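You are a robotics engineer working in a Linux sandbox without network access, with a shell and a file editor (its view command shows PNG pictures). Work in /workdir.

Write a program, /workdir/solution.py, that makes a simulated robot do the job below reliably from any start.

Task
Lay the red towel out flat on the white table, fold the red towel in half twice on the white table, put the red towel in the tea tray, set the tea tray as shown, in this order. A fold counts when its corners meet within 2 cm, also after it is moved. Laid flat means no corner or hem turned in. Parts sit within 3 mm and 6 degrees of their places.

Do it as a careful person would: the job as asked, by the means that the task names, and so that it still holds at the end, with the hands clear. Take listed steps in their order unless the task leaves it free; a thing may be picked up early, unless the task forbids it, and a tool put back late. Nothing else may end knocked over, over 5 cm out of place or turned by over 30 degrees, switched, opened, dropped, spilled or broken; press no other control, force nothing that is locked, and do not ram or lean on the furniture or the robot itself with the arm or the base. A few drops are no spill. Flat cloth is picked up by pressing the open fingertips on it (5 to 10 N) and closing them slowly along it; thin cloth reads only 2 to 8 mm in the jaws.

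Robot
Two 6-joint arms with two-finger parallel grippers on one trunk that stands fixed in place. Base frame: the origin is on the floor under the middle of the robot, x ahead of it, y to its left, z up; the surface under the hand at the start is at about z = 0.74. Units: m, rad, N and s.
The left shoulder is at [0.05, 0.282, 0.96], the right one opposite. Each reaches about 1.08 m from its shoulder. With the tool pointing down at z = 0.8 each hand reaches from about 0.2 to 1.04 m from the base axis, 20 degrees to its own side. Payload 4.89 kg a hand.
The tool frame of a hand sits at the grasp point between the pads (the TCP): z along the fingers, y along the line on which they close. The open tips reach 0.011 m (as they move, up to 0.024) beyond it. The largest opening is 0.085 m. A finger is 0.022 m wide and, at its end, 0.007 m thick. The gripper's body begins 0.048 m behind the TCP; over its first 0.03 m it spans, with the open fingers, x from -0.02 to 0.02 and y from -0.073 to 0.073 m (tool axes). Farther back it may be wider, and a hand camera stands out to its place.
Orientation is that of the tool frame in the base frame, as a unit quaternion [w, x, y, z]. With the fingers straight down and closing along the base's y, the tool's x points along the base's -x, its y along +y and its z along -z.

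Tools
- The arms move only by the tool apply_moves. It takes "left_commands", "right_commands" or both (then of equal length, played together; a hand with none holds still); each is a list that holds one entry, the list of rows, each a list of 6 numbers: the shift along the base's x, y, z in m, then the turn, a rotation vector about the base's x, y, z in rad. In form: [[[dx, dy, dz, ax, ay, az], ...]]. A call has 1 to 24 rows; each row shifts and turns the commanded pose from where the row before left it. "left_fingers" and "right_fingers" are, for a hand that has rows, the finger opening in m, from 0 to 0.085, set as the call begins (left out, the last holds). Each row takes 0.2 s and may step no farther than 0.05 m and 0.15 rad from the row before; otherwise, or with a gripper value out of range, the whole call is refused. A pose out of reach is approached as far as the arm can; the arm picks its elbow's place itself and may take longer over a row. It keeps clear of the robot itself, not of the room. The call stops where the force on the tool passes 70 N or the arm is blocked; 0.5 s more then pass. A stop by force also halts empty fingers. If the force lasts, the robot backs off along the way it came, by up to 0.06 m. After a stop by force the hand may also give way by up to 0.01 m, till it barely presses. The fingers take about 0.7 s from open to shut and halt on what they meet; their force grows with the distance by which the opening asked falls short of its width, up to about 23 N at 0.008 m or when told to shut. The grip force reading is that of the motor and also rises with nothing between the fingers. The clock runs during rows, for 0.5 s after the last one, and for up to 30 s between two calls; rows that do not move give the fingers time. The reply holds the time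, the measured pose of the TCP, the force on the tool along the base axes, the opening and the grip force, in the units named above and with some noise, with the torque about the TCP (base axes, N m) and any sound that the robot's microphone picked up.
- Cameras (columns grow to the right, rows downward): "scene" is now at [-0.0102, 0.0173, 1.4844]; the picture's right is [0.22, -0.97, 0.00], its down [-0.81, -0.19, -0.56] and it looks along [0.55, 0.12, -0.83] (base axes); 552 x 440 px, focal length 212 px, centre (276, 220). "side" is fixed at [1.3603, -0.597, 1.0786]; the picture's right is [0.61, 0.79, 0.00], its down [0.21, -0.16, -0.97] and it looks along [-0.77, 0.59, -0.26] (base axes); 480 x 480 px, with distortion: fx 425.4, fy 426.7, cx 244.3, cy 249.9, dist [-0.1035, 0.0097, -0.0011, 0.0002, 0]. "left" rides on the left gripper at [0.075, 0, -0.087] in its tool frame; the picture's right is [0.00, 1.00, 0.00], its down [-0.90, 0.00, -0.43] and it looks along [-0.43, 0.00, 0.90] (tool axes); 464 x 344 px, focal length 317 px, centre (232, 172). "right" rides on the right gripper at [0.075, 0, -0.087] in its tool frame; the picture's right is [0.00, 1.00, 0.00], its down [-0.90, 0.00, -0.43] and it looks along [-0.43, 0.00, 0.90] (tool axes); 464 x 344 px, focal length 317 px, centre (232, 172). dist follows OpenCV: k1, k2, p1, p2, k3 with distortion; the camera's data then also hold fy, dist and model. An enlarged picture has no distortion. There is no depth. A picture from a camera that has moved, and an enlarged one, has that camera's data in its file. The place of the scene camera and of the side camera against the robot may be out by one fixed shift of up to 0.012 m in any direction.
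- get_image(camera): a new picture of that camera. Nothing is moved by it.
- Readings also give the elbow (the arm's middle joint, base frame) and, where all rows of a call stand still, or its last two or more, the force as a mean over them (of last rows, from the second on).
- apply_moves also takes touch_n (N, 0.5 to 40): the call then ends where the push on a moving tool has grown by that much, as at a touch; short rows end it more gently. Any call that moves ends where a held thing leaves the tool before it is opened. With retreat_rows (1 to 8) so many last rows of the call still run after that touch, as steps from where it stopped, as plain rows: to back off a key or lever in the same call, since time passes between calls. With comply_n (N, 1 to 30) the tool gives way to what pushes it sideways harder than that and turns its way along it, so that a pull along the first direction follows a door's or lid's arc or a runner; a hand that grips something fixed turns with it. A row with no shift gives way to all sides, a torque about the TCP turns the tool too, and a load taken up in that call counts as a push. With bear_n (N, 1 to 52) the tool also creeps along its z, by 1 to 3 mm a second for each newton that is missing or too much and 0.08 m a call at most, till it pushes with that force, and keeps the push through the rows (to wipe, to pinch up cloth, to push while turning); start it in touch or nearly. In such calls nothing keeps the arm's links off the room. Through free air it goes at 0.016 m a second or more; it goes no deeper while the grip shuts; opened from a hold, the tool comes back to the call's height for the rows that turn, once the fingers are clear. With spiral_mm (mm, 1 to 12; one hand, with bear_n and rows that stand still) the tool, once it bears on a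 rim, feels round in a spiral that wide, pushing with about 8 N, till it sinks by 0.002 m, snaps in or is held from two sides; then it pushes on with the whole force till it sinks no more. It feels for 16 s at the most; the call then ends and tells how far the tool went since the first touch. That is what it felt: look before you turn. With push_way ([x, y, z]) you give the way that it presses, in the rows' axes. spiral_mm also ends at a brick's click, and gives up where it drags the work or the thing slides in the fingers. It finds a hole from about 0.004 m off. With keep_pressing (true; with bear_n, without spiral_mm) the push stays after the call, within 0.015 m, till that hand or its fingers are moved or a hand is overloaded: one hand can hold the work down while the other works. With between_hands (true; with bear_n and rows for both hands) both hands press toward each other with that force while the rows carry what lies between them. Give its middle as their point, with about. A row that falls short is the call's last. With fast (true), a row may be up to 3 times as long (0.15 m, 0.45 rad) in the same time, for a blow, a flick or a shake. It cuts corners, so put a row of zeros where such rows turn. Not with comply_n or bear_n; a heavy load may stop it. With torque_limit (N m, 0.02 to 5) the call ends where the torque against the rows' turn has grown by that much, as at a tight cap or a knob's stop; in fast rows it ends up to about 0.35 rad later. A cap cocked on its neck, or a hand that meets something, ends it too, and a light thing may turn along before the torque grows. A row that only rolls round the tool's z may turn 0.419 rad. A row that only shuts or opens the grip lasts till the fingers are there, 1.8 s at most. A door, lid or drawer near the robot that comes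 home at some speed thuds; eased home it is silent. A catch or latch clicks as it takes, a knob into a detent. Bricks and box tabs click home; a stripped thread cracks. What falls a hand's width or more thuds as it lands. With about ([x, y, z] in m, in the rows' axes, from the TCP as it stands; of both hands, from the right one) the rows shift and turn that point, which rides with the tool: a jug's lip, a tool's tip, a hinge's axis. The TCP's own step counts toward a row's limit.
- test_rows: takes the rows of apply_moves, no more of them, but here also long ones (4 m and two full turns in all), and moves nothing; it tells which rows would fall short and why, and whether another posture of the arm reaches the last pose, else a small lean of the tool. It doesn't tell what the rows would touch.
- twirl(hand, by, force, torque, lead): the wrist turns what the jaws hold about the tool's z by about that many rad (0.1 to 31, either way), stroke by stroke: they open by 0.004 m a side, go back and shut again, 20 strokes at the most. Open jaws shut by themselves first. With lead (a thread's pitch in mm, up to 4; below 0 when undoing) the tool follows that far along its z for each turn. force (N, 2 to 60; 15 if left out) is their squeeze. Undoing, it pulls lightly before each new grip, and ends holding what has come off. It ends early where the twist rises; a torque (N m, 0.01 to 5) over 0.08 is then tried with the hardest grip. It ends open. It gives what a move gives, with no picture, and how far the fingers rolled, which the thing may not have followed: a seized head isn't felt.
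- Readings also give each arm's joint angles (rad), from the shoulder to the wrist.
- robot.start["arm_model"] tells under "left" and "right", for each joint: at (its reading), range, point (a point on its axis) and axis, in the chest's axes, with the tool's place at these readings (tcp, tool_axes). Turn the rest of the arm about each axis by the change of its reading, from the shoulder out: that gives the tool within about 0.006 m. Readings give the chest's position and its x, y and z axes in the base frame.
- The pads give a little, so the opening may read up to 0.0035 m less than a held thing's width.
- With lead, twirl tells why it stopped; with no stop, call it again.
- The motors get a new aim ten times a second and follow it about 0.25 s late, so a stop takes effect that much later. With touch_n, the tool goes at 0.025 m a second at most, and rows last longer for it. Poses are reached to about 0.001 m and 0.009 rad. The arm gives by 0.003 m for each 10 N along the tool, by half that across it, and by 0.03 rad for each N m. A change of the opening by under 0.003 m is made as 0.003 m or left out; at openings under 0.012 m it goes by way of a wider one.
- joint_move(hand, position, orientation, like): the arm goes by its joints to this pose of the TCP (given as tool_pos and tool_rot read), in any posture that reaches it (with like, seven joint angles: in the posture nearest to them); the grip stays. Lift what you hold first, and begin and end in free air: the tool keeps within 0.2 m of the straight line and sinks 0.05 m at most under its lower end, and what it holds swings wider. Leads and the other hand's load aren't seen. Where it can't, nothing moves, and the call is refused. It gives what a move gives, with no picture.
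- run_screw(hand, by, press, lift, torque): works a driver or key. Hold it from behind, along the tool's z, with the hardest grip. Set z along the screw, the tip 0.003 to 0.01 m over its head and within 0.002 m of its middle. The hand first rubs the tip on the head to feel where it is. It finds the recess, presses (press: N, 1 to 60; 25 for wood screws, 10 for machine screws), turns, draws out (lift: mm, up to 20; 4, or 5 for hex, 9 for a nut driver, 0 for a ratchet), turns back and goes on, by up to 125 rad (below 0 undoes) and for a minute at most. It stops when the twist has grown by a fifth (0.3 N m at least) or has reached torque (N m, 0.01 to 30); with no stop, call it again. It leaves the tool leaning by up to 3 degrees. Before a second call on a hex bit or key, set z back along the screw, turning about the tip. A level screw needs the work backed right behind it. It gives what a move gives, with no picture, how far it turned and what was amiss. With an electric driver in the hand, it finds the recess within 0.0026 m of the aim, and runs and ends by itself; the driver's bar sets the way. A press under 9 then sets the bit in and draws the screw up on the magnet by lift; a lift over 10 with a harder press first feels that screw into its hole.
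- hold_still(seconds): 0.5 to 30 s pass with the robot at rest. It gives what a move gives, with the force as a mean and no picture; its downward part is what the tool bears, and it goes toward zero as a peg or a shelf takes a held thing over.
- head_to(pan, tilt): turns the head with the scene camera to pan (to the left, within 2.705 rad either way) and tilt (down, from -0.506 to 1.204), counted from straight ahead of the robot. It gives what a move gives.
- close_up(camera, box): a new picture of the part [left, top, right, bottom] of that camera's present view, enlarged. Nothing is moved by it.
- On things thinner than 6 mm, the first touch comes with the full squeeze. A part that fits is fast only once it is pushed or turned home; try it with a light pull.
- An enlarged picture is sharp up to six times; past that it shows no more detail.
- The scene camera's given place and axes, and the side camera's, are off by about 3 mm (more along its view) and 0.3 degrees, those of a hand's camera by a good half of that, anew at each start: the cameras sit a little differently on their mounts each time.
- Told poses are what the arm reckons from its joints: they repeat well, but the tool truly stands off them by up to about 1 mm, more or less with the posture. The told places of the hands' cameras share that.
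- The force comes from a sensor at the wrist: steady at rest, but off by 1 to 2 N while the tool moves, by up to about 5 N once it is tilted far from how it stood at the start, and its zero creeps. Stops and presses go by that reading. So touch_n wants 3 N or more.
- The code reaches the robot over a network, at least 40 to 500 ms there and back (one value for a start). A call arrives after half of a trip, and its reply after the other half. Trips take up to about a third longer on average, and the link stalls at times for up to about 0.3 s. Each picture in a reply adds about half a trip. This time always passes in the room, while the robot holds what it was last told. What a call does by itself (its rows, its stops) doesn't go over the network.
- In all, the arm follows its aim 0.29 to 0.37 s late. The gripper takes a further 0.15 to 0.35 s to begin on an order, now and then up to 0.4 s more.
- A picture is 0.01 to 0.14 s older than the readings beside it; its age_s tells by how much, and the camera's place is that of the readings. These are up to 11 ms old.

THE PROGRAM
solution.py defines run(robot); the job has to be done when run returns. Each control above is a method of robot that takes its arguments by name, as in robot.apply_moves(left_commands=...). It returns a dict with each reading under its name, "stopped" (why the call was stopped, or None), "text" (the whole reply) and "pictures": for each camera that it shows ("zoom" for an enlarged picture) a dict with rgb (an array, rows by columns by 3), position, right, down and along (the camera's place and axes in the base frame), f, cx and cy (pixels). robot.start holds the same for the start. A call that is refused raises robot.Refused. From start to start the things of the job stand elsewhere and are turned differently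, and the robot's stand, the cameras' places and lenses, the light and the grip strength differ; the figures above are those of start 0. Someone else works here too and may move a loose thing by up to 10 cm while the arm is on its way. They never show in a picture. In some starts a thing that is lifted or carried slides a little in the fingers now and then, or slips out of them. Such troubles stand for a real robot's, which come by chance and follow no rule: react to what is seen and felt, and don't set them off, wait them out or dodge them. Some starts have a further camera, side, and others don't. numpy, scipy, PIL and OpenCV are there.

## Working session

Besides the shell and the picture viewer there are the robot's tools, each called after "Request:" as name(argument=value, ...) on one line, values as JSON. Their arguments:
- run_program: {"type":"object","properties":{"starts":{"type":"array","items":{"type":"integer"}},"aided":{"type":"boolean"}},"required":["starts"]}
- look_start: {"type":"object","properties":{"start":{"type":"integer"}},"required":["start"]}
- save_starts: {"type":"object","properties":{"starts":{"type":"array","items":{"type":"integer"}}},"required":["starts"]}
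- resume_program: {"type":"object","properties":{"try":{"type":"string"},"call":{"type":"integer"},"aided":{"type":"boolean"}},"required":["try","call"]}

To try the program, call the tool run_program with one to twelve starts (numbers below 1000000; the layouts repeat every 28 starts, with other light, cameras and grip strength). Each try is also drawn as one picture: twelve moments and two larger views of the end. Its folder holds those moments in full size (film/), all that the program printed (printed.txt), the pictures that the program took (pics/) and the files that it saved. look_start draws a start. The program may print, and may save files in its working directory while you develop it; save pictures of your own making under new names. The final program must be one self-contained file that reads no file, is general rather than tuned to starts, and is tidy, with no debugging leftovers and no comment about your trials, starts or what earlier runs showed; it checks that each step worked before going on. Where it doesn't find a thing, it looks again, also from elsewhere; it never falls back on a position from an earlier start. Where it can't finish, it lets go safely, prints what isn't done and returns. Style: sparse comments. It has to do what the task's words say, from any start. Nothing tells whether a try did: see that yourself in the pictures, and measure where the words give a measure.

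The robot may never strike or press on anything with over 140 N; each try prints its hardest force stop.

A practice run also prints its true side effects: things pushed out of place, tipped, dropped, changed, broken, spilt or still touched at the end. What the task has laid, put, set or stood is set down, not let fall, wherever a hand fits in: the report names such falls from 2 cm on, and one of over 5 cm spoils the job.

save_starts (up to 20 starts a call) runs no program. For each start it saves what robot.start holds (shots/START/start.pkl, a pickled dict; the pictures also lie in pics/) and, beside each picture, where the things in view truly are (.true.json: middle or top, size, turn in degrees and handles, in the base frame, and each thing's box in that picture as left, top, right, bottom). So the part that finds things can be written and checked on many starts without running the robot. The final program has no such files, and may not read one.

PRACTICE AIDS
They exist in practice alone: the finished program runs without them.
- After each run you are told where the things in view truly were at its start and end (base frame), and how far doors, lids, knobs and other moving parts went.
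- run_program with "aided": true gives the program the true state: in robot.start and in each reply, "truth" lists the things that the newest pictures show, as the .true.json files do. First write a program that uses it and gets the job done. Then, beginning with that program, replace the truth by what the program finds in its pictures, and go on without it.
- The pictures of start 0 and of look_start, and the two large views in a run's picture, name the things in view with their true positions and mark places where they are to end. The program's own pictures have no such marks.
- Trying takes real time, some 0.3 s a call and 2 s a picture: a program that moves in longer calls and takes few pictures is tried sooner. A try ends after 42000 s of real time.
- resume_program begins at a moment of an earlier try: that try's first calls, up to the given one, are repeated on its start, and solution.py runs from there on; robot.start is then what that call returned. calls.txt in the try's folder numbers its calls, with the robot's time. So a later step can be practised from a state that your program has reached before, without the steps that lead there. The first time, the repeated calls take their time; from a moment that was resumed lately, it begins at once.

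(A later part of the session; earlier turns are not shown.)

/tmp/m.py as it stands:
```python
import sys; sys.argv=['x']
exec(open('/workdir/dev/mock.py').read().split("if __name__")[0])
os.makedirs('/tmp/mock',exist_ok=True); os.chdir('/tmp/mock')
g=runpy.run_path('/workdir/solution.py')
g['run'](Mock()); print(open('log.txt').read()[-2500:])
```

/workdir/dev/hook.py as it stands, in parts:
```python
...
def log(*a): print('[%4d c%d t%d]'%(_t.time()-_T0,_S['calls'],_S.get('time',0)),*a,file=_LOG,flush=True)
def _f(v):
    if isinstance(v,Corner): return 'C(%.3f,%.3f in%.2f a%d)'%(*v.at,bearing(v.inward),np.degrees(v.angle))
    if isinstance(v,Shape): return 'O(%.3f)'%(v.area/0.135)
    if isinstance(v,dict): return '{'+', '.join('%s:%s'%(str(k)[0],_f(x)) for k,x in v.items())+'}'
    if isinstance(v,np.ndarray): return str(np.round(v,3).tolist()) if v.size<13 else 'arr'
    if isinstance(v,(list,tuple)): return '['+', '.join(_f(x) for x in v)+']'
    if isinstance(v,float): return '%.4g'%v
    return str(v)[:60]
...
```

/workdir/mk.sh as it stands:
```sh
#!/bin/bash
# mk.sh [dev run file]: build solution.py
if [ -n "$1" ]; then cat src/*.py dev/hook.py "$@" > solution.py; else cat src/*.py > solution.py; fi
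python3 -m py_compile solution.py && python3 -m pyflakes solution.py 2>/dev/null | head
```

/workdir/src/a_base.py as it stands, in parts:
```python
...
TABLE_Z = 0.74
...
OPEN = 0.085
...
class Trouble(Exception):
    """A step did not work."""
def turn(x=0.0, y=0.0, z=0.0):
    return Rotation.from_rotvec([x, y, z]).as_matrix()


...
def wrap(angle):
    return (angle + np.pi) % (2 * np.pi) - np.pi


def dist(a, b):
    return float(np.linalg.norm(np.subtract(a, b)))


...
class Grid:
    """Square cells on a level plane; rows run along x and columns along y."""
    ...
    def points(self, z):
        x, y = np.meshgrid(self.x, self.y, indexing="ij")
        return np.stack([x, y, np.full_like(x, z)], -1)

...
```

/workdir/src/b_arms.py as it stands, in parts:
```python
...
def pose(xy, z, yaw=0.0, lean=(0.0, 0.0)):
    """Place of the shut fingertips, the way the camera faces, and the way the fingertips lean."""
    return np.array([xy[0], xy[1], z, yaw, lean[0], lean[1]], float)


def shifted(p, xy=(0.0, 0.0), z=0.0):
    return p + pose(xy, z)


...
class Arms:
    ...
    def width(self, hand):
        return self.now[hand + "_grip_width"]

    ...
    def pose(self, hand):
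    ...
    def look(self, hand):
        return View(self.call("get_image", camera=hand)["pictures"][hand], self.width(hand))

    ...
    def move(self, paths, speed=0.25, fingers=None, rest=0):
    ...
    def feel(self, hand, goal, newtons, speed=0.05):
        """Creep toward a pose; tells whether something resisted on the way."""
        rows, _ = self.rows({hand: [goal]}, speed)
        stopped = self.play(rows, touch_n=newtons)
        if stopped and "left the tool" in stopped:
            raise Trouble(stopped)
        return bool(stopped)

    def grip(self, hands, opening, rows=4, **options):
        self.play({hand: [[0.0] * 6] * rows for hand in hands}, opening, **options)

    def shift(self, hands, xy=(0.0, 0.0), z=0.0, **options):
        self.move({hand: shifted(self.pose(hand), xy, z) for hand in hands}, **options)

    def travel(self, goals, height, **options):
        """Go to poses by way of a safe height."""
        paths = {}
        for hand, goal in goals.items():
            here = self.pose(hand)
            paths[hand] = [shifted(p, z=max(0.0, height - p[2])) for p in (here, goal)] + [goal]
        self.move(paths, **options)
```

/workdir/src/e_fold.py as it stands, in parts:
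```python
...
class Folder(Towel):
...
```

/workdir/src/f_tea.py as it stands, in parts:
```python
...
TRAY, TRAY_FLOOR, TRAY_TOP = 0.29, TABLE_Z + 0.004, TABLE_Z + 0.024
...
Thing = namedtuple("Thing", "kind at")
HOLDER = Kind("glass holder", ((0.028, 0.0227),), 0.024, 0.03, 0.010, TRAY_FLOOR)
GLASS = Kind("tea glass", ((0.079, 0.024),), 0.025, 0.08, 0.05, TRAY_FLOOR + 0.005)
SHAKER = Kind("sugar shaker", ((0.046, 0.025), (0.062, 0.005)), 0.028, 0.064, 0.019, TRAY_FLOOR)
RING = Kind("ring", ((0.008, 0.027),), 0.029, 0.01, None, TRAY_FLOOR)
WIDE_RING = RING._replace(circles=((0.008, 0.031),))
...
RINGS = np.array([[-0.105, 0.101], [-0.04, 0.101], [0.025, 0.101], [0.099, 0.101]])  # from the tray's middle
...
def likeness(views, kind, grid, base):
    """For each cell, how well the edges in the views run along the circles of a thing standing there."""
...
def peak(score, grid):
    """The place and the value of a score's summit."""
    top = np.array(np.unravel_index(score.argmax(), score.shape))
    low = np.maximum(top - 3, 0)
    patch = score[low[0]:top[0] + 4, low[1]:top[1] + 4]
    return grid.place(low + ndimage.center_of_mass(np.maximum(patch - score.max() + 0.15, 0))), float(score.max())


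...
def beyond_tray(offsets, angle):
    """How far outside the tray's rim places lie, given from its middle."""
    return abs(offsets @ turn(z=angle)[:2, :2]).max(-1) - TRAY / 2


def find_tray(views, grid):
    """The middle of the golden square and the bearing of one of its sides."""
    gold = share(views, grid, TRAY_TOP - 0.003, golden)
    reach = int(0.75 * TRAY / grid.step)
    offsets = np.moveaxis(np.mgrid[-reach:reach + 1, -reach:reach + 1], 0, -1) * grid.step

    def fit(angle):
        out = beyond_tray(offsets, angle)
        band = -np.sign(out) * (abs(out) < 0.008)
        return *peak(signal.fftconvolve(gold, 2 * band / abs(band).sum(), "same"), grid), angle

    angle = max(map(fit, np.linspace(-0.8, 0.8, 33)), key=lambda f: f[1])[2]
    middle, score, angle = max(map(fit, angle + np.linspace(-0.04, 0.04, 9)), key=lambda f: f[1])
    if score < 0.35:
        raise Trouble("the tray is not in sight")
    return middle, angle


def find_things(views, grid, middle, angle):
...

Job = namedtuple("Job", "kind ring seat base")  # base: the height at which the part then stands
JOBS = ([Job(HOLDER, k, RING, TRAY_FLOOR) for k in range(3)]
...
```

```bash
cd /workdir; python3 - <<'EOF'
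s=open('src/f_tea.py').read()
s=s.replace("if score < 0.35:\n        raise Trouble(\"the tray is not in sight\")","if score < 0.25:\n        raise Trouble(\"the tray is not in sight\")")
a=s.index("Job = namedtuple(")
s=s[:a]+'''Job = namedtuple("Job", "kind ring seat")
JOBS = [Job(HOLDER, k, RING) for k in range(3)] + [Job(GLASS, k, HOLDER) for k in range(3)] + [Job(SHAKER, 3, WIDE_RING)]
OVER_ALL = TABLE_Z + 0.11


def off_line(point, a, b):
    along = np.clip((point - a) @ (b - a) / max(dist(a, b) ** 2, 1e-9), 0, 1)
    return dist(point, a + along * (b - a))


class TeaSet:
    """The right hand's work at the tray."""

    def __init__(self, arms, edge):
        self.arms, self.edge = arms, edge
        self.middle = self.angle = None
        self.things = []
        self.bias = np.zeros(2)  # of the hand camera, at yaw 0
        self.done = []

    def on_tray(self, offset, angle=None):
        return self.middle + turn(z=self.angle if angle is None else angle)[:2, :2] @ offset

    def floor(self, at):
        return TRAY_FLOOR if beyond_tray(at - self.middle, self.angle) < 0 else TABLE_Z

    def in_place(self, job):
        """Whether the last survey shows the part at its ring; a glass hides its holder."""
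        return any(dist(t.at, self.on_tray(RINGS[job.ring])) < 0.012 for t in self.things
                   if t.kind == job.kind or (t.kind, job.kind) == (GLASS, HOLDER))

    def survey(self, aside=0.0):
        """Find the tray and the parts in views from six places."""
        arms, views = self.arms, []
        arms.travel({"left": pose((0.85, 0.3), 1.1, lean=(0.3, 0))}, 0.9, fingers=OPEN)
        for x, y, z in [(x, 0.45, 0.99) for x in np.linspace(0.66, 0.3, 5)] + [(0.38, 0.3, 1.03)]:
            spot = pose((x + aside, self.edge + y - abs(aside)), z + abs(aside), -1.35, (0, 0.12))
            arms.travel({"right": spot}, 0.95, fingers=OPEN, rest=1)
            views.append(arms.look("right"))
        self.middle, angle = find_tray(views, Grid((0.15, self.edge - 0.05), (0.8, self.edge + 0.56), 0.002))
        grid = Grid((0.2, self.edge), (0.8, self.edge + 0.58), 0.001)
        angles = wrap(angle + np.arange(4) * np.pi / 2)
        if self.angle is None:
            rings = ndimage.maximum_filter(likeness(views, RING, grid, TRAY_FLOOR), 21)
            self.angle = max(angles, key=lambda a: grid.at(rings, [self.on_tray(r, a) for r in RINGS[:3]]).sum())
        self.angle = min(angles, key=lambda a: abs(wrap(a - self.angle)))
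        self.things = find_things(views, grid, self.middle, self.angle)
        self.done = [job for job in self.done if self.in_place(job)]

    def take_stock(self):
        """Survey, and again from elsewhere while something is missing."""
        for aside in (0.0, 0.045, -0.03):
            try:
                self.survey(aside)
            except Trouble as trouble:
                print("Looking again:", trouble)
                continue
            if len(self.things) + sum(job.kind == GLASS for job in self.done) >= len(JOBS):
                return
        if self.middle is None:
            raise Trouble("the tray is not in sight")

    def pinpoint(self, kind, at, base, yaw):
        """The exact middle of a thing, from a look straight over it."""
        for _ in range(2):
            self.arms.travel({"right": pose(at, max(OVER_ALL, base + kind.tall + 0.055), yaw)}, OVER_ALL,
                             fingers=OPEN, rest=2)
            grid = Grid(at - 0.05, at + 0.05, 0.001)
            score = likeness([self.arms.look("right")], kind, grid, base)
            found, score = peak(score * (np.linalg.norm(grid.points(0)[..., :2] - at, axis=2) < 0.024), grid)
            found -= turn(z=yaw)[:2, :2] @ self.bias
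            if score < 0.42:
                raise Trouble(f"the {kind.name} is not where it was")
            if dist(found, at) < 0.012:
                break
            at = found
        return found

    def calibrate(self):
        """Find the hand camera's error from two opposite looks at one ring."""
        back, front = (self.pinpoint(RING, self.on_tray(RINGS[2]), TRAY_FLOOR, yaw) for yaw in (np.pi, 0.0))
        if dist(back, front) > 0.016:
            raise Trouble("two looks at a ring disagree")
        self.bias += (front - back) / 2

    def roomy_yaw(self, kind, at, base):
        """The yaw at which the fingers around a part keep clearest of its neighbours."""

        def room(yaw):
            least = 0.012
            for other in self.things:
                rise = TABLE_Z + other.kind.tall + 0.005 - base - kind.hold
                if rise > 0 and dist(other.at, at) > 0.02:
                    hand = np.interp(rise, (0.02, 0.045, 0.07), (0.012, 0.018, 0.022)), \\
                        kind.radius + np.interp(rise, (0.02, 0.045, 0.07), (0.018, 0.036, 0.046))
                    beyond = abs((other.at - at) @ turn(z=yaw)[:2, :2]) - hand
                    least = min(least, np.linalg.norm(np.maximum(beyond, 0)) - other.kind.radius)
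            return least - 0.002 * abs(yaw - 0.2 * (at[0] < 0.3))

        return max(np.arange(-0.6, 2.6, 0.1), key=room)

    def carry_height(self, kind, start, goal):
        """The least height of a part's foot on the way between two places."""
        height = TRAY_TOP + 0.02
        for other in self.things:
            gap, top = off_line(other.at, start, goal) - other.kind.radius, TABLE_Z + other.kind.tall + 0.008
            if dist(other.at, start) > 0.02 and gap < 0.08:
                height = max(height, top + 0.008 if gap < kind.radius + 0.015 else top - kind.hold - 0.01)
        return height

    def holding(self, kind):
        if not -0.008 < self.arms.width("right") - 2 * kind.radius < 0.004:
            raise Trouble(f"the {kind.name} is not in the fingers")

    def pick(self, part):
        arms, kind, base = self.arms, part.kind, self.floor(part.at)
        yaw = self.roomy_yaw(kind, part.at, base)
        at = self.pinpoint(kind, part.at, base, yaw)
        arms.grip(["right"], 2 * kind.radius + 0.014, 1)
        arms.move({"right": pose(at, max(OVER_ALL - 0.02, base + kind.tall + 0.02), yaw)}, 0.15)
        grasp = pose(at, base + kind.hold, yaw)
        if arms.feel("right", grasp, 5):
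            if arms.pose("right")[2] > grasp[2] + 0.012:
                raise Trouble(f"the fingers met something at the {kind.name}")
            arms.shift(["right"], z=0.002)
        arms.grip(["right"], 0.0, 4)
        self.holding(kind)
        return at

    def set_down(self, kind, at, base, rim, yaw):
        """Lower the held part past a rim till it stands; tells whether it got down to its base."""
        arms = self.arms

        def lack():
            return arms.pose("right")[2] - kind.hold - base

        arms.move({"right": pose(at, rim + kind.hold + 0.012, yaw)}, 0.1, rest=1)
        self.holding(kind)
        arms.feel("right", pose(at, base + kind.hold - 0.012, yaw), 4, 0.012)
        if lack() > 0.004 and rim > base:
            arms.grip(["right"], None, 4, bear_n=8, spiral_mm=4)
        return lack() < max(0.004, (rim - base) / 2)

    def release(self):
        arms = self.arms
        arms.grip(["right"], min(arms.width("right") + 0.011, OPEN), 3)
        arms.move({"right": shifted(arms.pose("right"), z=0.03)}, 0.08)

    def carry(self, kind, start, goal, yaw):
        here = self.arms.pose("right")
        z = self.carry_height(kind, start, goal) + kind.hold
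        self.arms.move({"right": [pose(here, z, here[3]), pose(goal, z, yaw)]}, 0.12)
        self.holding(kind)

    def bring(self, job):
        kind, seat = job.kind, self.on_tray(RINGS[job.ring])
        taken = [self.on_tray(RINGS[other.ring]) for other in self.done if other.kind == kind]
        free = [t for t in self.things if t.kind == kind and all(dist(t.at, at) > 0.02 for at in taken)]
        if not free:
            raise Trouble(f"no {kind.name} is in sight")
        part = min(free, key=lambda t: dist(t.at, seat) + 2 * abs(t.at[1] - seat[1]))
        yaw = wrap(2 * self.angle) / 2
        if dist(part.at, seat) > 0.04:
            seat = self.pinpoint(job.seat, seat, TRAY_FLOOR, yaw)
        start = self.pick(part)
        self.things = [t for t in self.things if t is not part]
        self.carry(kind, start, seat, yaw)
        if not self.set_down(kind, seat, kind.seated, TRAY_FLOOR + job.seat.tall, yaw):
            yaw = self.roomy_yaw(kind, start, TABLE_Z)
            self.carry(kind, seat, start, yaw)
            self.set_down(kind, start, self.floor(start), self.floor(start), yaw)
            raise Trouble(f"the {kind.name} did not go into its place")
        self.release()
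        self.things.append(Thing(kind, seat))
        if dist(self.pinpoint(kind, seat, kind.seated, yaw), seat) > 0.003:
            raise Trouble(f"the {kind.name} is off its place")

    def set_tray(self):
        """Bring the parts that are not in place, till a survey shows them all there."""
        for _ in range(8):
            self.take_stock()
            if len(self.done) == len(JOBS):
                return
            try:
                if not self.bias.any():
                    self.calibrate()
                for job in JOBS:
                    if job not in self.done:
                        self.bring(job)
                        self.done.append(job)
            except Trouble as trouble:
                print("Trying again:", trouble)
                self.release()
        raise Trouble("these are not in place: " + ", ".join(job.kind.name for job in JOBS if job not in self.done))
'''
open('src/f_tea.py','w').write(s)
EOF
cat > dev/r8.py <<'EOF'
def run(robot):
    arms=Arms(robot); t=Folder(arms); t.survey()
    tea=TeaSet(arms,t.edge)
    try: tea.set_tray(); log('TEA DONE',_f(tea.bias*1000))
    except Trouble as e: log('END',e)
EOF
./mk.sh dev/r8.py; ls /tmp/m.py; cat dev/mock.py | head -80
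```

```text
/tmp/m.py
import numpy as np, cv2, pickle, os, sys, runpy
from scipy.spatial.transform import Rotation as Rot
class Mock:
    class Refused(Exception): pass
    def __init__(s,rect=(0.68,0.98,-0.265,0.185)):
        s.start=pickle.load(open('/workdir/shots/0/start.pkl','rb')); s.rect=rect; s.t=0
        s.p={h:np.array(s.start[h+'_tool_pos']) for h in('left','right')}
        s.R={h:Rot.from_quat(np.roll(s.start[h+'_tool_rot'],-1)) for h in s.p}; s.w={h:0.085 for h in s.p}; s.yaw={h:0. for h in s.p}; s.held=0.003
    def st(s):
        d={'time':s.t,'stopped':None,'text':''}
        for h in s.p:
            d.update({h+'_tool_pos':s.p[h].tolist(),h+'_tool_rot':np.roll(s.R[h].as_quat(),1).tolist(),h+'_grip_width':max(s.w[h],s.held),h+'_contact_force':[0,0,0],h+'_grasp_force':20,h+'_joint angles':[0,0,0,0,0,0,s.yaw[h]*(1 if h=='left' else -1)]})
        return d
    def apply_moves(s,**a):
        n=set()
        for h in s.p:
            if h+'_commands' in a:
                rows=np.array(a[h+'_commands'][0]); n.add(len(rows)); assert 0<len(rows)<=24
                assert np.linalg.norm(rows[:,:3],axis=1).max()<=0.05 and np.linalg.norm(rows[:,3:],axis=1).max()<=0.15,rows
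                if 'touch_n' in a: rows=rows[:max(1,len(rows)//4)]
                for r in rows: s.p[h]=s.p[h]+r[:3]; s.yaw[h]-=r[3:]@s.R[h].as_matrix()[:,2]; s.R[h]=Rot.from_rotvec(r[3:])*s.R[h]
                s.w[h]=a.get(h+'_fingers',s.w[h]); assert 0<=s.w[h]<=0.085
        assert len(n)==1; s.t+=0.2*n.pop()+0.6
        d=s.st()
        if 'touch_n' in a: d['stopped']='touch'
        return d
    def hold_still(s,seconds): s.t+=seconds; return s.st()
    def get_image(s,camera):
        if camera not in s.p: return {'pictures':{}}
        R=s.R[camera].as_matrix(); o=s.p[camera]+R@[0.075,0,-0.087]; A=np.array([[0,1,0],[-.903,0,-.43],[-.43,0,.903]])@R.T
        v,u=np.mgrid[0:688,0:928]/2+.25; d=np.stack([(u-232)/317,(v-172)/317,np.ones_like(u)],-1)@A; P=o+d*((0.742-o[2])/d[...,2:])
        im=np.full(P.shape,200.); im[P[...,1]<-0.28]=(190,140,80); x0,x1,y0,y1=s.rect
        m=(P[...,0]>x0)&(P[...,0]<x1)&(P[...,1]>y0)&(P[...,1]<y1); im[m]=(190,70,70)
        im[m&((P[...,0]-x0-0.003)%0.048<0.006)]=220
        return {'pictures':{camera:dict(rgb=cv2.resize(im,(464,344),interpolation=cv2.INTER_AREA).astype(np.uint8),position=o,right=A[0],down=A[1],along=A[2],f=317,cx=232,cy=172)}}
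if __name__=='__main__':
    os.makedirs('/tmp/mock',exist_ok=True); os.chdir('/tmp/mock'); os.system('rm -f *.png')
    g=runpy.run_path('/workdir/solution.py')
    if len(sys.argv)>1: globals().update(g); exec(sys.argv[1])
    else: g['run'](Mock())
    print(open('log.txt').read()[-1500:])
```

Request:
run_program(starts=[115,116,117,118,119,120,122,123], aided=true)

```text
start 115: the program ran to its end; ended at 271 s after 161 calls; force stops 0; side effects: none; picture: runs/060_start115/film.png
truly, at the start (base frame, m): red towel middle [0.93, -0.049, 0.768], its own corners [[0.955, -0.044, 0.741], [1.036, -0.049, 0.741], [0.87, -0.022, 0.755], [0.772, -0.105, 0.743]], 17% lying open; white table top [0.87, 0.085, 0.74], turned 0.0 degrees; tea tray top [0.395, -0.138, 0.744], turned 0.0 degrees; glass holder middle [0.258, 0.108, 0.755], turned 6.0 degrees; gold-rimmed tea glass middle [0.267, 0.186, 0.78], turned 19.0 degrees; glass holder middle [0.345, 0.126, 0.755], turned -89.0 degrees; gold-rimmed tea glass middle [0.366, 0.192, 0.78], turned 1.0 degrees; glass holder middle [0.462, 0.113, 0.755], turned -5.0 degrees; gold-rimmed tea glass middle [0.496, 0.181, 0.78], turned -5.0 degrees; sugar shaker middle [0.633, 0.188, 0.772], turned 1.0 degrees; tea tray leaflet middle [0.435, 0.338, 0.873], turned -1.0 degrees; tea tray middle [0.395, -0.095, 0.752], turned 0.0 degrees; upholstery button middle [0.52, 0.5, 0.806], turned 90.0 degrees; fixings tray middle [0.66, 0.57, 0.82], turned 90.0 degrees; upholstery button middle [0.52, 0.545, 0.806], turned 90.0 degrees; hex nut middle [0.641, 0.582, 0.809], turned 91.0 degrees
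truly, at the end (base frame, m): red towel middle [0.93, -0.049, 0.768], its own corners [[0.955, -0.044, 0.741], [1.036, -0.049, 0.741], [0.87, -0.022, 0.755], [0.772, -0.105, 0.743]], 17% lying open; white table top [0.87, 0.085, 0.74], turned 0.0 degrees; tea tray top [0.395, -0.138, 0.744], turned 0.0 degrees; glass holder middle [0.29, 0.006, 0.759], turned 41.0 degrees; gold-rimmed tea glass middle [0.291, 0.006, 0.789], turned 8.0 degrees; glass holder middle [0.355, 0.007, 0.759], turned 180.0 degrees; gold-rimmed tea glass middle [0.355, 0.007, 0.789], turned 1.0 degrees; glass holder middle [0.42, 0.006, 0.759], turned -35.0 degrees; gold-rimmed tea glass middle [0.42, 0.006, 0.789], turned -5.0 degrees; sugar shaker middle [0.493, 0.006, 0.776], turned 1.0 degrees; tea tray middle [0.395, -0.095, 0.752], turned 0.0 degrees; tea tray leaflet middle [0.435, 0.338, 0.873], turned -1.0 degrees
truly, parts that move: button press lever turns from 0 (shut) to 80 (open) degrees: -0 at the start, -0 to -0 on the way, -0 at the end
Trying again: the fingers met something at the glass holder

start 116: the program ran to its end; ended at 315 s after 162 calls; force stops 0; side effects: none; picture: runs/060_start116/film.png
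truly, at the start (base frame, m): red towel middle [0.93, -0.049, 0.768], its own corners [[0.955, -0.044, 0.741], [1.036, -0.049, 0.741], [0.87, -0.022, 0.755], [0.772, -0.105, 0.743]], 17% lying open; white table top [0.87, 0.085, 0.74], turned 0.0 degrees; tea tray top [0.395, -0.138, 0.744], turned 0.0 degrees; glass holder middle [0.259, 0.127, 0.755], turned 7.0 degrees; gold-rimmed tea glass middle [0.287, 0.202, 0.78], turned -10.0 degrees; glass holder middle [0.34, 0.102, 0.755], turned -13.0 degrees; gold-rimmed tea glass middle [0.358, 0.189, 0.78], turned 3.0 degrees; glass holder middle [0.424, 0.106, 0.755], turned -176.0 degrees; gold-rimmed tea glass middle [0.435, 0.177, 0.78], turned -6.0 degrees; sugar shaker middle [0.518, 0.16, 0.772], turned -59.0 degrees; tea tray leaflet middle [0.44, 0.344, 0.873], turned 0.0 degrees; button press lever middle [0.375, 0.582, 1.125], turned to -0.0 degrees (shut 0.0, open 80.0); upholstery button middle [0.52, 0.5, 0.806], turned 90.0 degrees; button press ram middle [0.36, 0.55, 0.896], slid to 0.0 (shut 0.0, open 0.042); tea tray middle [0.395, -0.095, 0.752], turned 0.0 degrees; upholstery button middle [0.52, 0.59, 0.806], turned 90.0 degrees
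truly, at the end (base frame, m): red towel middle [0.93, -0.049, 0.768], its own corners [[0.955, -0.044, 0.741], [1.036, -0.049, 0.741], [0.87, -0.022, 0.755], [0.772, -0.105, 0.743]], 17% lying open; white table top [0.87, 0.085, 0.74], turned 0.0 degrees; tea tray top [0.395, -0.138, 0.744], turned 0.0 degrees; glass holder middle [0.42, 0.006, 0.759], turned -21.0 degrees; gold-rimmed tea glass middle [0.419, 0.006, 0.789], turned -22.0 degrees; glass holder middle [0.29, 0.006, 0.759], turned -47.0 degrees; gold-rimmed tea glass middle [0.29, 0.006, 0.789], turned 3.0 degrees; glass holder middle [0.354, 0.005, 0.759], turned 115.0 degrees; gold-rimmed tea glass middle [0.354, 0.005, 0.789], turned -9.0 degrees; sugar shaker middle [0.493, 0.006, 0.776], turned -59.0 degrees; tea tray middle [0.395, -0.095, 0.752], turned 0.0 degrees; tea tray leaflet middle [0.44, 0.344, 0.873], turned 0.0 degrees
truly, parts that move: button press lever turns from 0 (shut) to 80 (open) degrees: -0 at the start, -0 to -0 on the way, -0 at the end; button press ram slides from 0 (shut) to 42 (open) mm: 0 at the start, 0 to 0 on the way, 0 at the end
Trying again: the tea glass is not in the fingers

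start 117: the program ran to its end; ended at 241 s after 139 calls; force stops 0; side effects: none; picture: runs/060_start117/film.png
truly, at the start (base frame, m): red towel middle [0.93, -0.049, 0.768], its own corners [[0.955, -0.044, 0.741], [1.036, -0.049, 0.741], [0.87, -0.022, 0.755], [0.772, -0.105, 0.743]], 17% lying open; white table top [0.87, 0.085, 0.74], turned 0.0 degrees; tea tray top [0.395, -0.138, 0.744], turned 0.0 degrees; glass holder middle [0.269, 0.093, 0.755], turned 5.0 degrees; gold-rimmed tea glass middle [0.27, 0.175, 0.78], turned 3.0 degrees; glass holder middle [0.34, 0.094, 0.755], turned -6.0 degrees; gold-rimmed tea glass middle [0.337, 0.177, 0.78], turned 0.0 degrees; glass holder middle [0.439, 0.102, 0.755], turned 10.0 degrees; gold-rimmed tea glass middle [0.432, 0.18, 0.78], turned -2.0 degrees; sugar shaker middle [0.519, 0.156, 0.772], turned -8.0 degrees; tea tray leaflet middle [0.432, 0.341, 0.873], turned -1.0 degrees; upholstery button middle [0.52, 0.5, 0.806], turned 90.0 degrees; fixings tray middle [0.66, 0.57, 0.82], turned 90.0 degrees; upholstery button middle [0.52, 0.545, 0.806], turned 90.0 degrees; hex nut middle [0.641, 0.582, 0.809], turned 92.0 degrees; hex nut middle [0.684, 0.58, 0.809], turned 92.0 degrees
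truly, at the end (base frame, m): red towel middle [0.93, -0.049, 0.768], its own corners [[0.955, -0.044, 0.741], [1.036, -0.049, 0.741], [0.87, -0.022, 0.755], [0.772, -0.105, 0.743]], 17% lying open; white table top [0.87, 0.085, 0.74], turned 0.0 degrees; tea tray top [0.395, -0.138, 0.744], turned 0.0 degrees; glass holder middle [0.291, 0.006, 0.759], turned -41.0 degrees; gold-rimmed tea glass middle [0.291, 0.006, 0.789], turned -8.0 degrees; glass holder middle [0.356, 0.006, 0.759], turned -79.0 degrees; gold-rimmed tea glass middle [0.356, 0.006, 0.789], turned 1.0 degrees; glass holder middle [0.421, 0.006, 0.759], turned -46.0 degrees; gold-rimmed tea glass middle [0.421, 0.006, 0.789], turned -1.0 degrees; sugar shaker middle [0.493, 0.006, 0.776], turned -7.0 degrees; tea tray middle [0.395, -0.095, 0.752], turned 0.0 degrees; tea tray leaflet middle [0.432, 0.341, 0.873], turned -1.0 degrees
truly, parts that move: button press lever turns from 0 (shut) to 80 (open) degrees: -0 at the start, -0 to -0 on the way, -0 at the end; button press ram slides from 0 (shut) to 42 (open) mm: 0 at the start, 0 to 0 on the way, 0 at the end

start 118: the program ran to its end; ended at 755 s after 395 calls; force stops 0; side effects: none; picture: runs/060_start118/film.png
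truly, at the start (base frame, m): red towel middle [0.93, -0.099, 0.768], its own corners [[0.955, -0.094, 0.741], [1.036, -0.099, 0.741], [0.87, -0.072, 0.755], [0.772, -0.155, 0.743]], 17% lying open; white table top [0.87, 0.035, 0.74], turned 0.0 degrees; tea tray top [0.395, -0.188, 0.744], turned 0.0 degrees; glass holder middle [0.245, 0.059, 0.755], turned -5.0 degrees; gold-rimmed tea glass middle [0.253, 0.128, 0.78], turned -179.0 degrees; glass holder middle [0.334, 0.047, 0.755], turned -3.0 degrees; gold-rimmed tea glass middle [0.345, 0.126, 0.78], turned 7.0 degrees; glass holder middle [0.539, 0.046, 0.755], turned 118.0 degrees; gold-rimmed tea glass middle [0.43, 0.078, 0.78], turned 7.0 degrees; sugar shaker middle [0.542, 0.131, 0.772], turned 49.0 degrees; tea tray leaflet middle [0.439, 0.298, 0.873], turned -1.0 degrees; tea tray middle [0.395, -0.145, 0.752], turned 0.0 degrees; upholstery button middle [0.52, 0.45, 0.806], turned 90.0 degrees; hex nut middle [0.64, 0.493, 0.809], turned 90.0 degrees; upholstery button middle [0.52, 0.495, 0.806], turned 90.0 degrees; button press lever middle [0.375, 0.532, 1.125], turned to -0.0 degrees (shut 0.0, open 80.0)
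truly, at the end (base frame, m): red towel middle [0.93, -0.099, 0.768], its own corners [[0.955, -0.094, 0.741], [1.036, -0.099, 0.741], [0.87, -0.072, 0.755], [0.772, -0.155, 0.743]], 17% lying open; white table top [0.87, 0.035, 0.74], turned 0.0 degrees; tea tray top [0.394, -0.189, 0.744], turned -1.0 degrees; glass holder middle [0.354, -0.045, 0.759], turned -62.0 degrees; gold-rimmed tea glass middle [0.208, 0.175, 0.759], turned -133.0 degrees; glass holder middle [0.289, -0.044, 0.759], turned -47.0 degrees; gold-rimmed tea glass middle [0.354, -0.044, 0.789], turned 5.0 degrees; glass holder middle [0.421, -0.046, 0.759], turned 72.0 degrees; gold-rimmed tea glass middle [0.289, -0.043, 0.789], turned 6.0 degrees; sugar shaker middle [0.542, 0.131, 0.772], turned 49.0 degrees; tea tray middle [0.394, -0.146, 0.752], turned -1.0 degrees; hex nut middle [0.64, 0.493, 0.809], turned 90.0 degrees; fixings tray middle [0.66, 0.52, 0.82], turned 90.0 degrees; hex nut middle [0.641, 0.532, 0.809], turned 91.0 degrees
truly, parts that move: button press lever turns from 0 (shut) to 80 (open) degrees: -0 at the start, -0 to -0 on the way, -0 at the end; button press ram slides from 0 (shut) to 42 (open) mm: 0 at the start, 0 to 0 on the way, 0 at the end
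Trying again: stopped in row 6 (right hand): the held thing left the tool; the commanded pose is now the measured one
Trying again: no tea glass is in sight
Trying again: no tea glass is in sight
Trying again: no tea glass is in sight
Trying again: no tea glass is in sight
Trying again: no tea glass is in sight
Trying again: no tea glass is in sight
Trying again: no tea glass is in sight

start 119: the program ran to its end; ended at 252 s after 140 calls; force stops 0; side effects: none; picture: runs/060_start119/film.png
truly, at the start (base frame, m): red towel middle [0.93, -0.049, 0.768], its own corners [[0.955, -0.044, 0.741], [1.036, -0.049, 0.741], [0.87, -0.022, 0.755], [0.772, -0.105, 0.743]], 17% lying open; white table top [0.87, 0.085, 0.74], turned 0.0 degrees; tea tray top [0.395, -0.138, 0.744], turned 0.0 degrees; glass holder middle [0.27, 0.108, 0.755], turned -5.0 degrees; gold-rimmed tea glass middle [0.29, 0.201, 0.78], turned 174.0 degrees; glass holder middle [0.357, 0.097, 0.755], turned -4.0 degrees; gold-rimmed tea glass middle [0.365, 0.189, 0.78], turned -7.0 degrees; glass holder middle [0.575, 0.187, 0.755], turned -59.0 degrees; gold-rimmed tea glass middle [0.446, 0.155, 0.78], turned 138.0 degrees; sugar shaker middle [0.541, 0.107, 0.772], turned 3.0 degrees; tea tray leaflet middle [0.44, 0.344, 0.873], turned 0.0 degrees; upholstery button middle [0.52, 0.5, 0.806], turned 90.0 degrees; upholstery button middle [0.52, 0.545, 0.806], turned 90.0 degrees; fixings tray middle [0.66, 0.57, 0.82], turned 90.0 degrees; hex nut middle [0.641, 0.582, 0.809], turned 92.0 degrees; hex nut middle [0.684, 0.58, 0.809], turned 92.0 degrees
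truly, at the end (base frame, m): red towel middle [0.93, -0.049, 0.768], its own corners [[0.955, -0.044, 0.741], [1.036, -0.049, 0.741], [0.87, -0.022, 0.755], [0.772, -0.105, 0.743]], 17% lying open; white table top [0.87, 0.085, 0.74], turned 0.0 degrees; tea tray top [0.392, -0.136, 0.744], turned -1.0 degrees; glass holder middle [0.355, 0.009, 0.759], turned -34.0 degrees; gold-rimmed tea glass middle [0.42, 0.009, 0.789], turned 161.0 degrees; glass holder middle [0.289, 0.01, 0.759], turned -40.0 degrees; gold-rimmed tea glass middle [0.355, 0.01, 0.789], turned -8.0 degrees; glass holder middle [0.42, 0.008, 0.759], turned -82.0 degrees; gold-rimmed tea glass middle [0.29, 0.01, 0.789], turned 138.0 degrees; sugar shaker middle [0.492, 0.007, 0.776], turned 4.0 degrees; tea tray middle [0.393, -0.093, 0.752], turned -1.0 degrees; tea tray leaflet middle [0.44, 0.344, 0.873], turned 0.0 degrees; hex nut middle [0.684, 0.58, 0.809], turned 92.0 degrees
truly, parts that move: button press lever turns from 0 (shut) to 80 (open) degrees: -0 at the start, -0 to -0 on the way, -0 at the end

start 120: the program ran to its end; ended at 344 s after 161 calls; force stops 0; side effects: none; picture: runs/060_start120/film.png
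truly, at the start (base frame, m): red towel middle [0.93, -0.049, 0.768], its own corners [[0.955, -0.044, 0.741], [1.036, -0.049, 0.741], [0.87, -0.022, 0.755], [0.772, -0.105, 0.743]], 17% lying open; white table top [0.87, 0.085, 0.74], turned 0.0 degrees; tea tray top [0.395, -0.138, 0.744], turned 0.0 degrees; glass holder middle [0.256, 0.097, 0.755], turned 16.0 degrees; gold-rimmed tea glass middle [0.291, 0.177, 0.78], turned 1.0 degrees; glass holder middle [0.357, 0.107, 0.755], turned -4.0 degrees; gold-rimmed tea glass middle [0.367, 0.192, 0.78], turned -4.0 degrees; glass holder middle [0.442, 0.113, 0.755], turned 164.0 degrees; gold-rimmed tea glass middle [0.507, 0.193, 0.78], turned 142.0 degrees; sugar shaker middle [0.605, 0.191, 0.772], turned 1.0 degrees; tea tray leaflet middle [0.44, 0.344, 0.873], turned 0.0 degrees; upholstery button middle [0.52, 0.5, 0.806], turned 90.0 degrees; upholstery button middle [0.52, 0.545, 0.806], turned 90.0 degrees; tea tray middle [0.395, -0.095, 0.752], turned 0.0 degrees; fixings tray middle [0.66, 0.57, 0.82], turned 90.0 degrees; hex nut middle [0.641, 0.582, 0.809], turned 91.0 degrees
truly, at the end (base frame, m): red towel middle [0.93, -0.049, 0.768], its own corners [[0.955, -0.044, 0.741], [1.036, -0.049, 0.741], [0.87, -0.022, 0.755], [0.772, -0.105, 0.743]], 17% lying open; white table top [0.87, 0.085, 0.74], turned 0.0 degrees; tea tray top [0.395, -0.138, 0.744], turned 0.0 degrees; glass holder middle [0.29, 0.006, 0.759], turned -21.0 degrees; gold-rimmed tea glass middle [0.29, 0.006, 0.789], turned -11.0 degrees; glass holder middle [0.354, 0.007, 0.759], turned -91.0 degrees; gold-rimmed tea glass middle [0.354, 0.007, 0.789], turned -3.0 degrees; glass holder middle [0.42, 0.006, 0.759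], turned 165.0 degrees; gold-rimmed tea glass middle [0.42, 0.007, 0.789], turned 142.0 degrees; sugar shaker middle [0.492, 0.006, 0.776], turned 1.0 degrees; tea tray middle [0.395, -0.095, 0.752], turned 0.0 degrees; tea tray leaflet middle [0.44, 0.344, 0.873], turned 0.0 degrees
truly, parts that move: button press lever turns from 0 (shut) to 80 (open) degrees: -0 at the start, -0 to -0 on the way, -0 at the end; button press ram slides from 0 (shut) to 42 (open) mm: 0 at the start, 0 to 0 on the way, 0 at the end
Trying again: the fingers met something at the glass holder

start 122: the program ran to its end; ended at 739 s after 394 calls; force stops 0; side effects: none; picture: runs/060_start122/film.png
truly, at the start (base frame, m): red towel middle [0.93, -0.049, 0.768], its own corners [[0.955, -0.044, 0.741], [1.036, -0.049, 0.741], [0.87, -0.022, 0.755], [0.772, -0.105, 0.743]], 17% lying open; white table top [0.87, 0.085, 0.74], turned 0.0 degrees; tea tray top [0.395, -0.138, 0.744], turned 0.0 degrees; glass holder middle [0.25, 0.093, 0.755], turned -97.0 degrees; gold-rimmed tea glass middle [0.286, 0.192, 0.78], turned 6.0 degrees; glass holder middle [0.572, 0.199, 0.755], turned 175.0 degrees; gold-rimmed tea glass middle [0.368, 0.174, 0.78], turned -4.0 degrees; glass holder middle [0.414, 0.103, 0.755], turned 84.0 degrees; gold-rimmed tea glass middle [0.449, 0.189, 0.78], turned -167.0 degrees; sugar shaker middle [0.511, 0.105, 0.772], turned 17.0 degrees; hex nut middle [0.642, 0.51, 0.809], turned 89.0 degrees; hex nut middle [0.686, 0.508, 0.809], turned 93.0 degrees; tea tray leaflet middle [0.44, 0.344, 0.873], turned 0.0 degrees; upholstery button middle [0.52, 0.5, 0.806], turned 90.0 degrees; hex nut middle [0.64, 0.543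, 0.809], turned 90.0 degrees; hex nut middle [0.686, 0.545, 0.809], turned 92.0 degrees
truly, at the end (base frame, m): red towel middle [0.93, -0.049, 0.768], its own corners [[0.955, -0.044, 0.741], [1.036, -0.049, 0.741], [0.87, -0.022, 0.755], [0.772, -0.105, 0.743]], 17% lying open; white table top [0.87, 0.085, 0.74], turned 0.0 degrees; tea tray top [0.395, -0.138, 0.744], turned 0.0 degrees; glass holder middle [0.29, 0.007, 0.759], turned -109.0 degrees; gold-rimmed tea glass middle [0.356, 0.007, 0.789], turned -5.0 degrees; glass holder middle [0.422, 0.005, 0.759], turned 174.0 degrees; gold-rimmed tea glass middle [0.291, 0.007, 0.789], turned -3.0 degrees; glass holder middle [0.355, 0.006, 0.759], turned -36.0 degrees; gold-rimmed tea glass middle [0.425, 0.142, 0.762], turned 159.0 degrees; sugar shaker middle [0.511, 0.105, 0.772], turned 17.0 degrees; tea tray middle [0.395, -0.095, 0.752], turned 0.0 degrees; hex nut middle [0.686, 0.508, 0.809], turned 93.0 degrees; hex nut middle [0.686, 0.545, 0.809], turned 92.0 degrees; hex nut middle [0.642, 0.51, 0.809], turned 89.0 degrees; hex nut middle [0.64, 0.543, 0.809], turned 90.0 degrees
truly, parts that move: button press lever turns from 0 (shut) to 80 (open) degrees: -0 at the start, -0 to -0 on the way, -0 at the end
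Trying again: stopped in row 5 (right hand): the held thing left the tool; the commanded pose is now the measured one
Trying again: no tea glass is in sight
Trying again: no tea glass is in sight
Trying again: no tea glass is in sight
Trying again: no tea glass is in sight
Trying again: no tea glass is in sight
Trying again: no tea glass is in sight
Trying again: no tea glass is in sight

start 123: the program ran to its end; ended at 275 s after 139 calls; force stops 0; side effects: none; picture: runs/060_start123/film.png
truly, at the start (base frame, m): red towel middle [0.93, -0.049, 0.768], its own corners [[0.955, -0.044, 0.741], [1.036, -0.049, 0.741], [0.87, -0.022, 0.755], [0.772, -0.105, 0.743]], 17% lying open; white table top [0.87, 0.085, 0.74], turned 0.0 degrees; tea tray top [0.395, -0.138, 0.744], turned 0.0 degrees; glass holder middle [0.287, 0.117, 0.755], turned 0.0 degrees; gold-rimmed tea glass middle [0.27, 0.189, 0.78], turned -77.0 degrees; glass holder middle [0.364, 0.109, 0.755], turned 3.0 degrees; gold-rimmed tea glass middle [0.353, 0.197, 0.78], turned -13.0 degrees; glass holder middle [0.5, 0.114, 0.755], turned 93.0 degrees; gold-rimmed tea glass middle [0.553, 0.189, 0.78], turned 125.0 degrees; sugar shaker middle [0.461, 0.191, 0.772], turned -102.0 degrees; tea tray leaflet middle [0.44, 0.344, 0.873], turned 0.0 degrees; upholstery button middle [0.52, 0.5, 0.806], turned 90.0 degrees; button press ram middle [0.36, 0.55, 0.896], slid to 0.0 (shut 0.0, open 0.042); upholstery button middle [0.52, 0.545, 0.806], turned 90.0 degrees; button press lever middle [0.375, 0.582, 1.125], turned to -0.0 degrees (shut 0.0, open 80.0); tea tray middle [0.395, -0.095, 0.752], turned 0.0 degrees
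truly, at the end (base frame, m): red towel middle [0.93, -0.049, 0.768], its own corners [[0.955, -0.044, 0.741], [1.036, -0.049, 0.741], [0.87, -0.022, 0.755], [0.772, -0.105, 0.743]], 17% lying open; white table top [0.87, 0.085, 0.74], turned 0.0 degrees; tea tray top [0.395, -0.138, 0.744], turned 0.0 degrees; glass holder middle [0.355, 0.006, 0.759], turned -69.0 degrees; gold-rimmed tea glass middle [0.291, 0.007, 0.789], turned -88.0 degrees; glass holder middle [0.291, 0.006, 0.759], turned 37.0 degrees; gold-rimmed tea glass middle [0.355, 0.006, 0.789], turned -12.0 degrees; glass holder middle [0.422, 0.005, 0.759], turned 18.0 degrees; gold-rimmed tea glass middle [0.421, 0.005, 0.789], turned 126.0 degrees; sugar shaker middle [0.493, 0.005, 0.776], turned -102.0 degrees; tea tray middle [0.395, -0.095, 0.752], turned 0.0 degrees; tea tray leaflet middle [0.44, 0.344, 0.873], turned 0.0 degrees
truly, parts that move: button press ram slides from 0 (shut) to 42 (open) mm: 0 at the start, 0 to 0 on the way, 0 at the end; button press lever turns from 0 (shut) to 80 (open) degrees: -0 at the start, -0 to -0 on the way, -0 at the end
```

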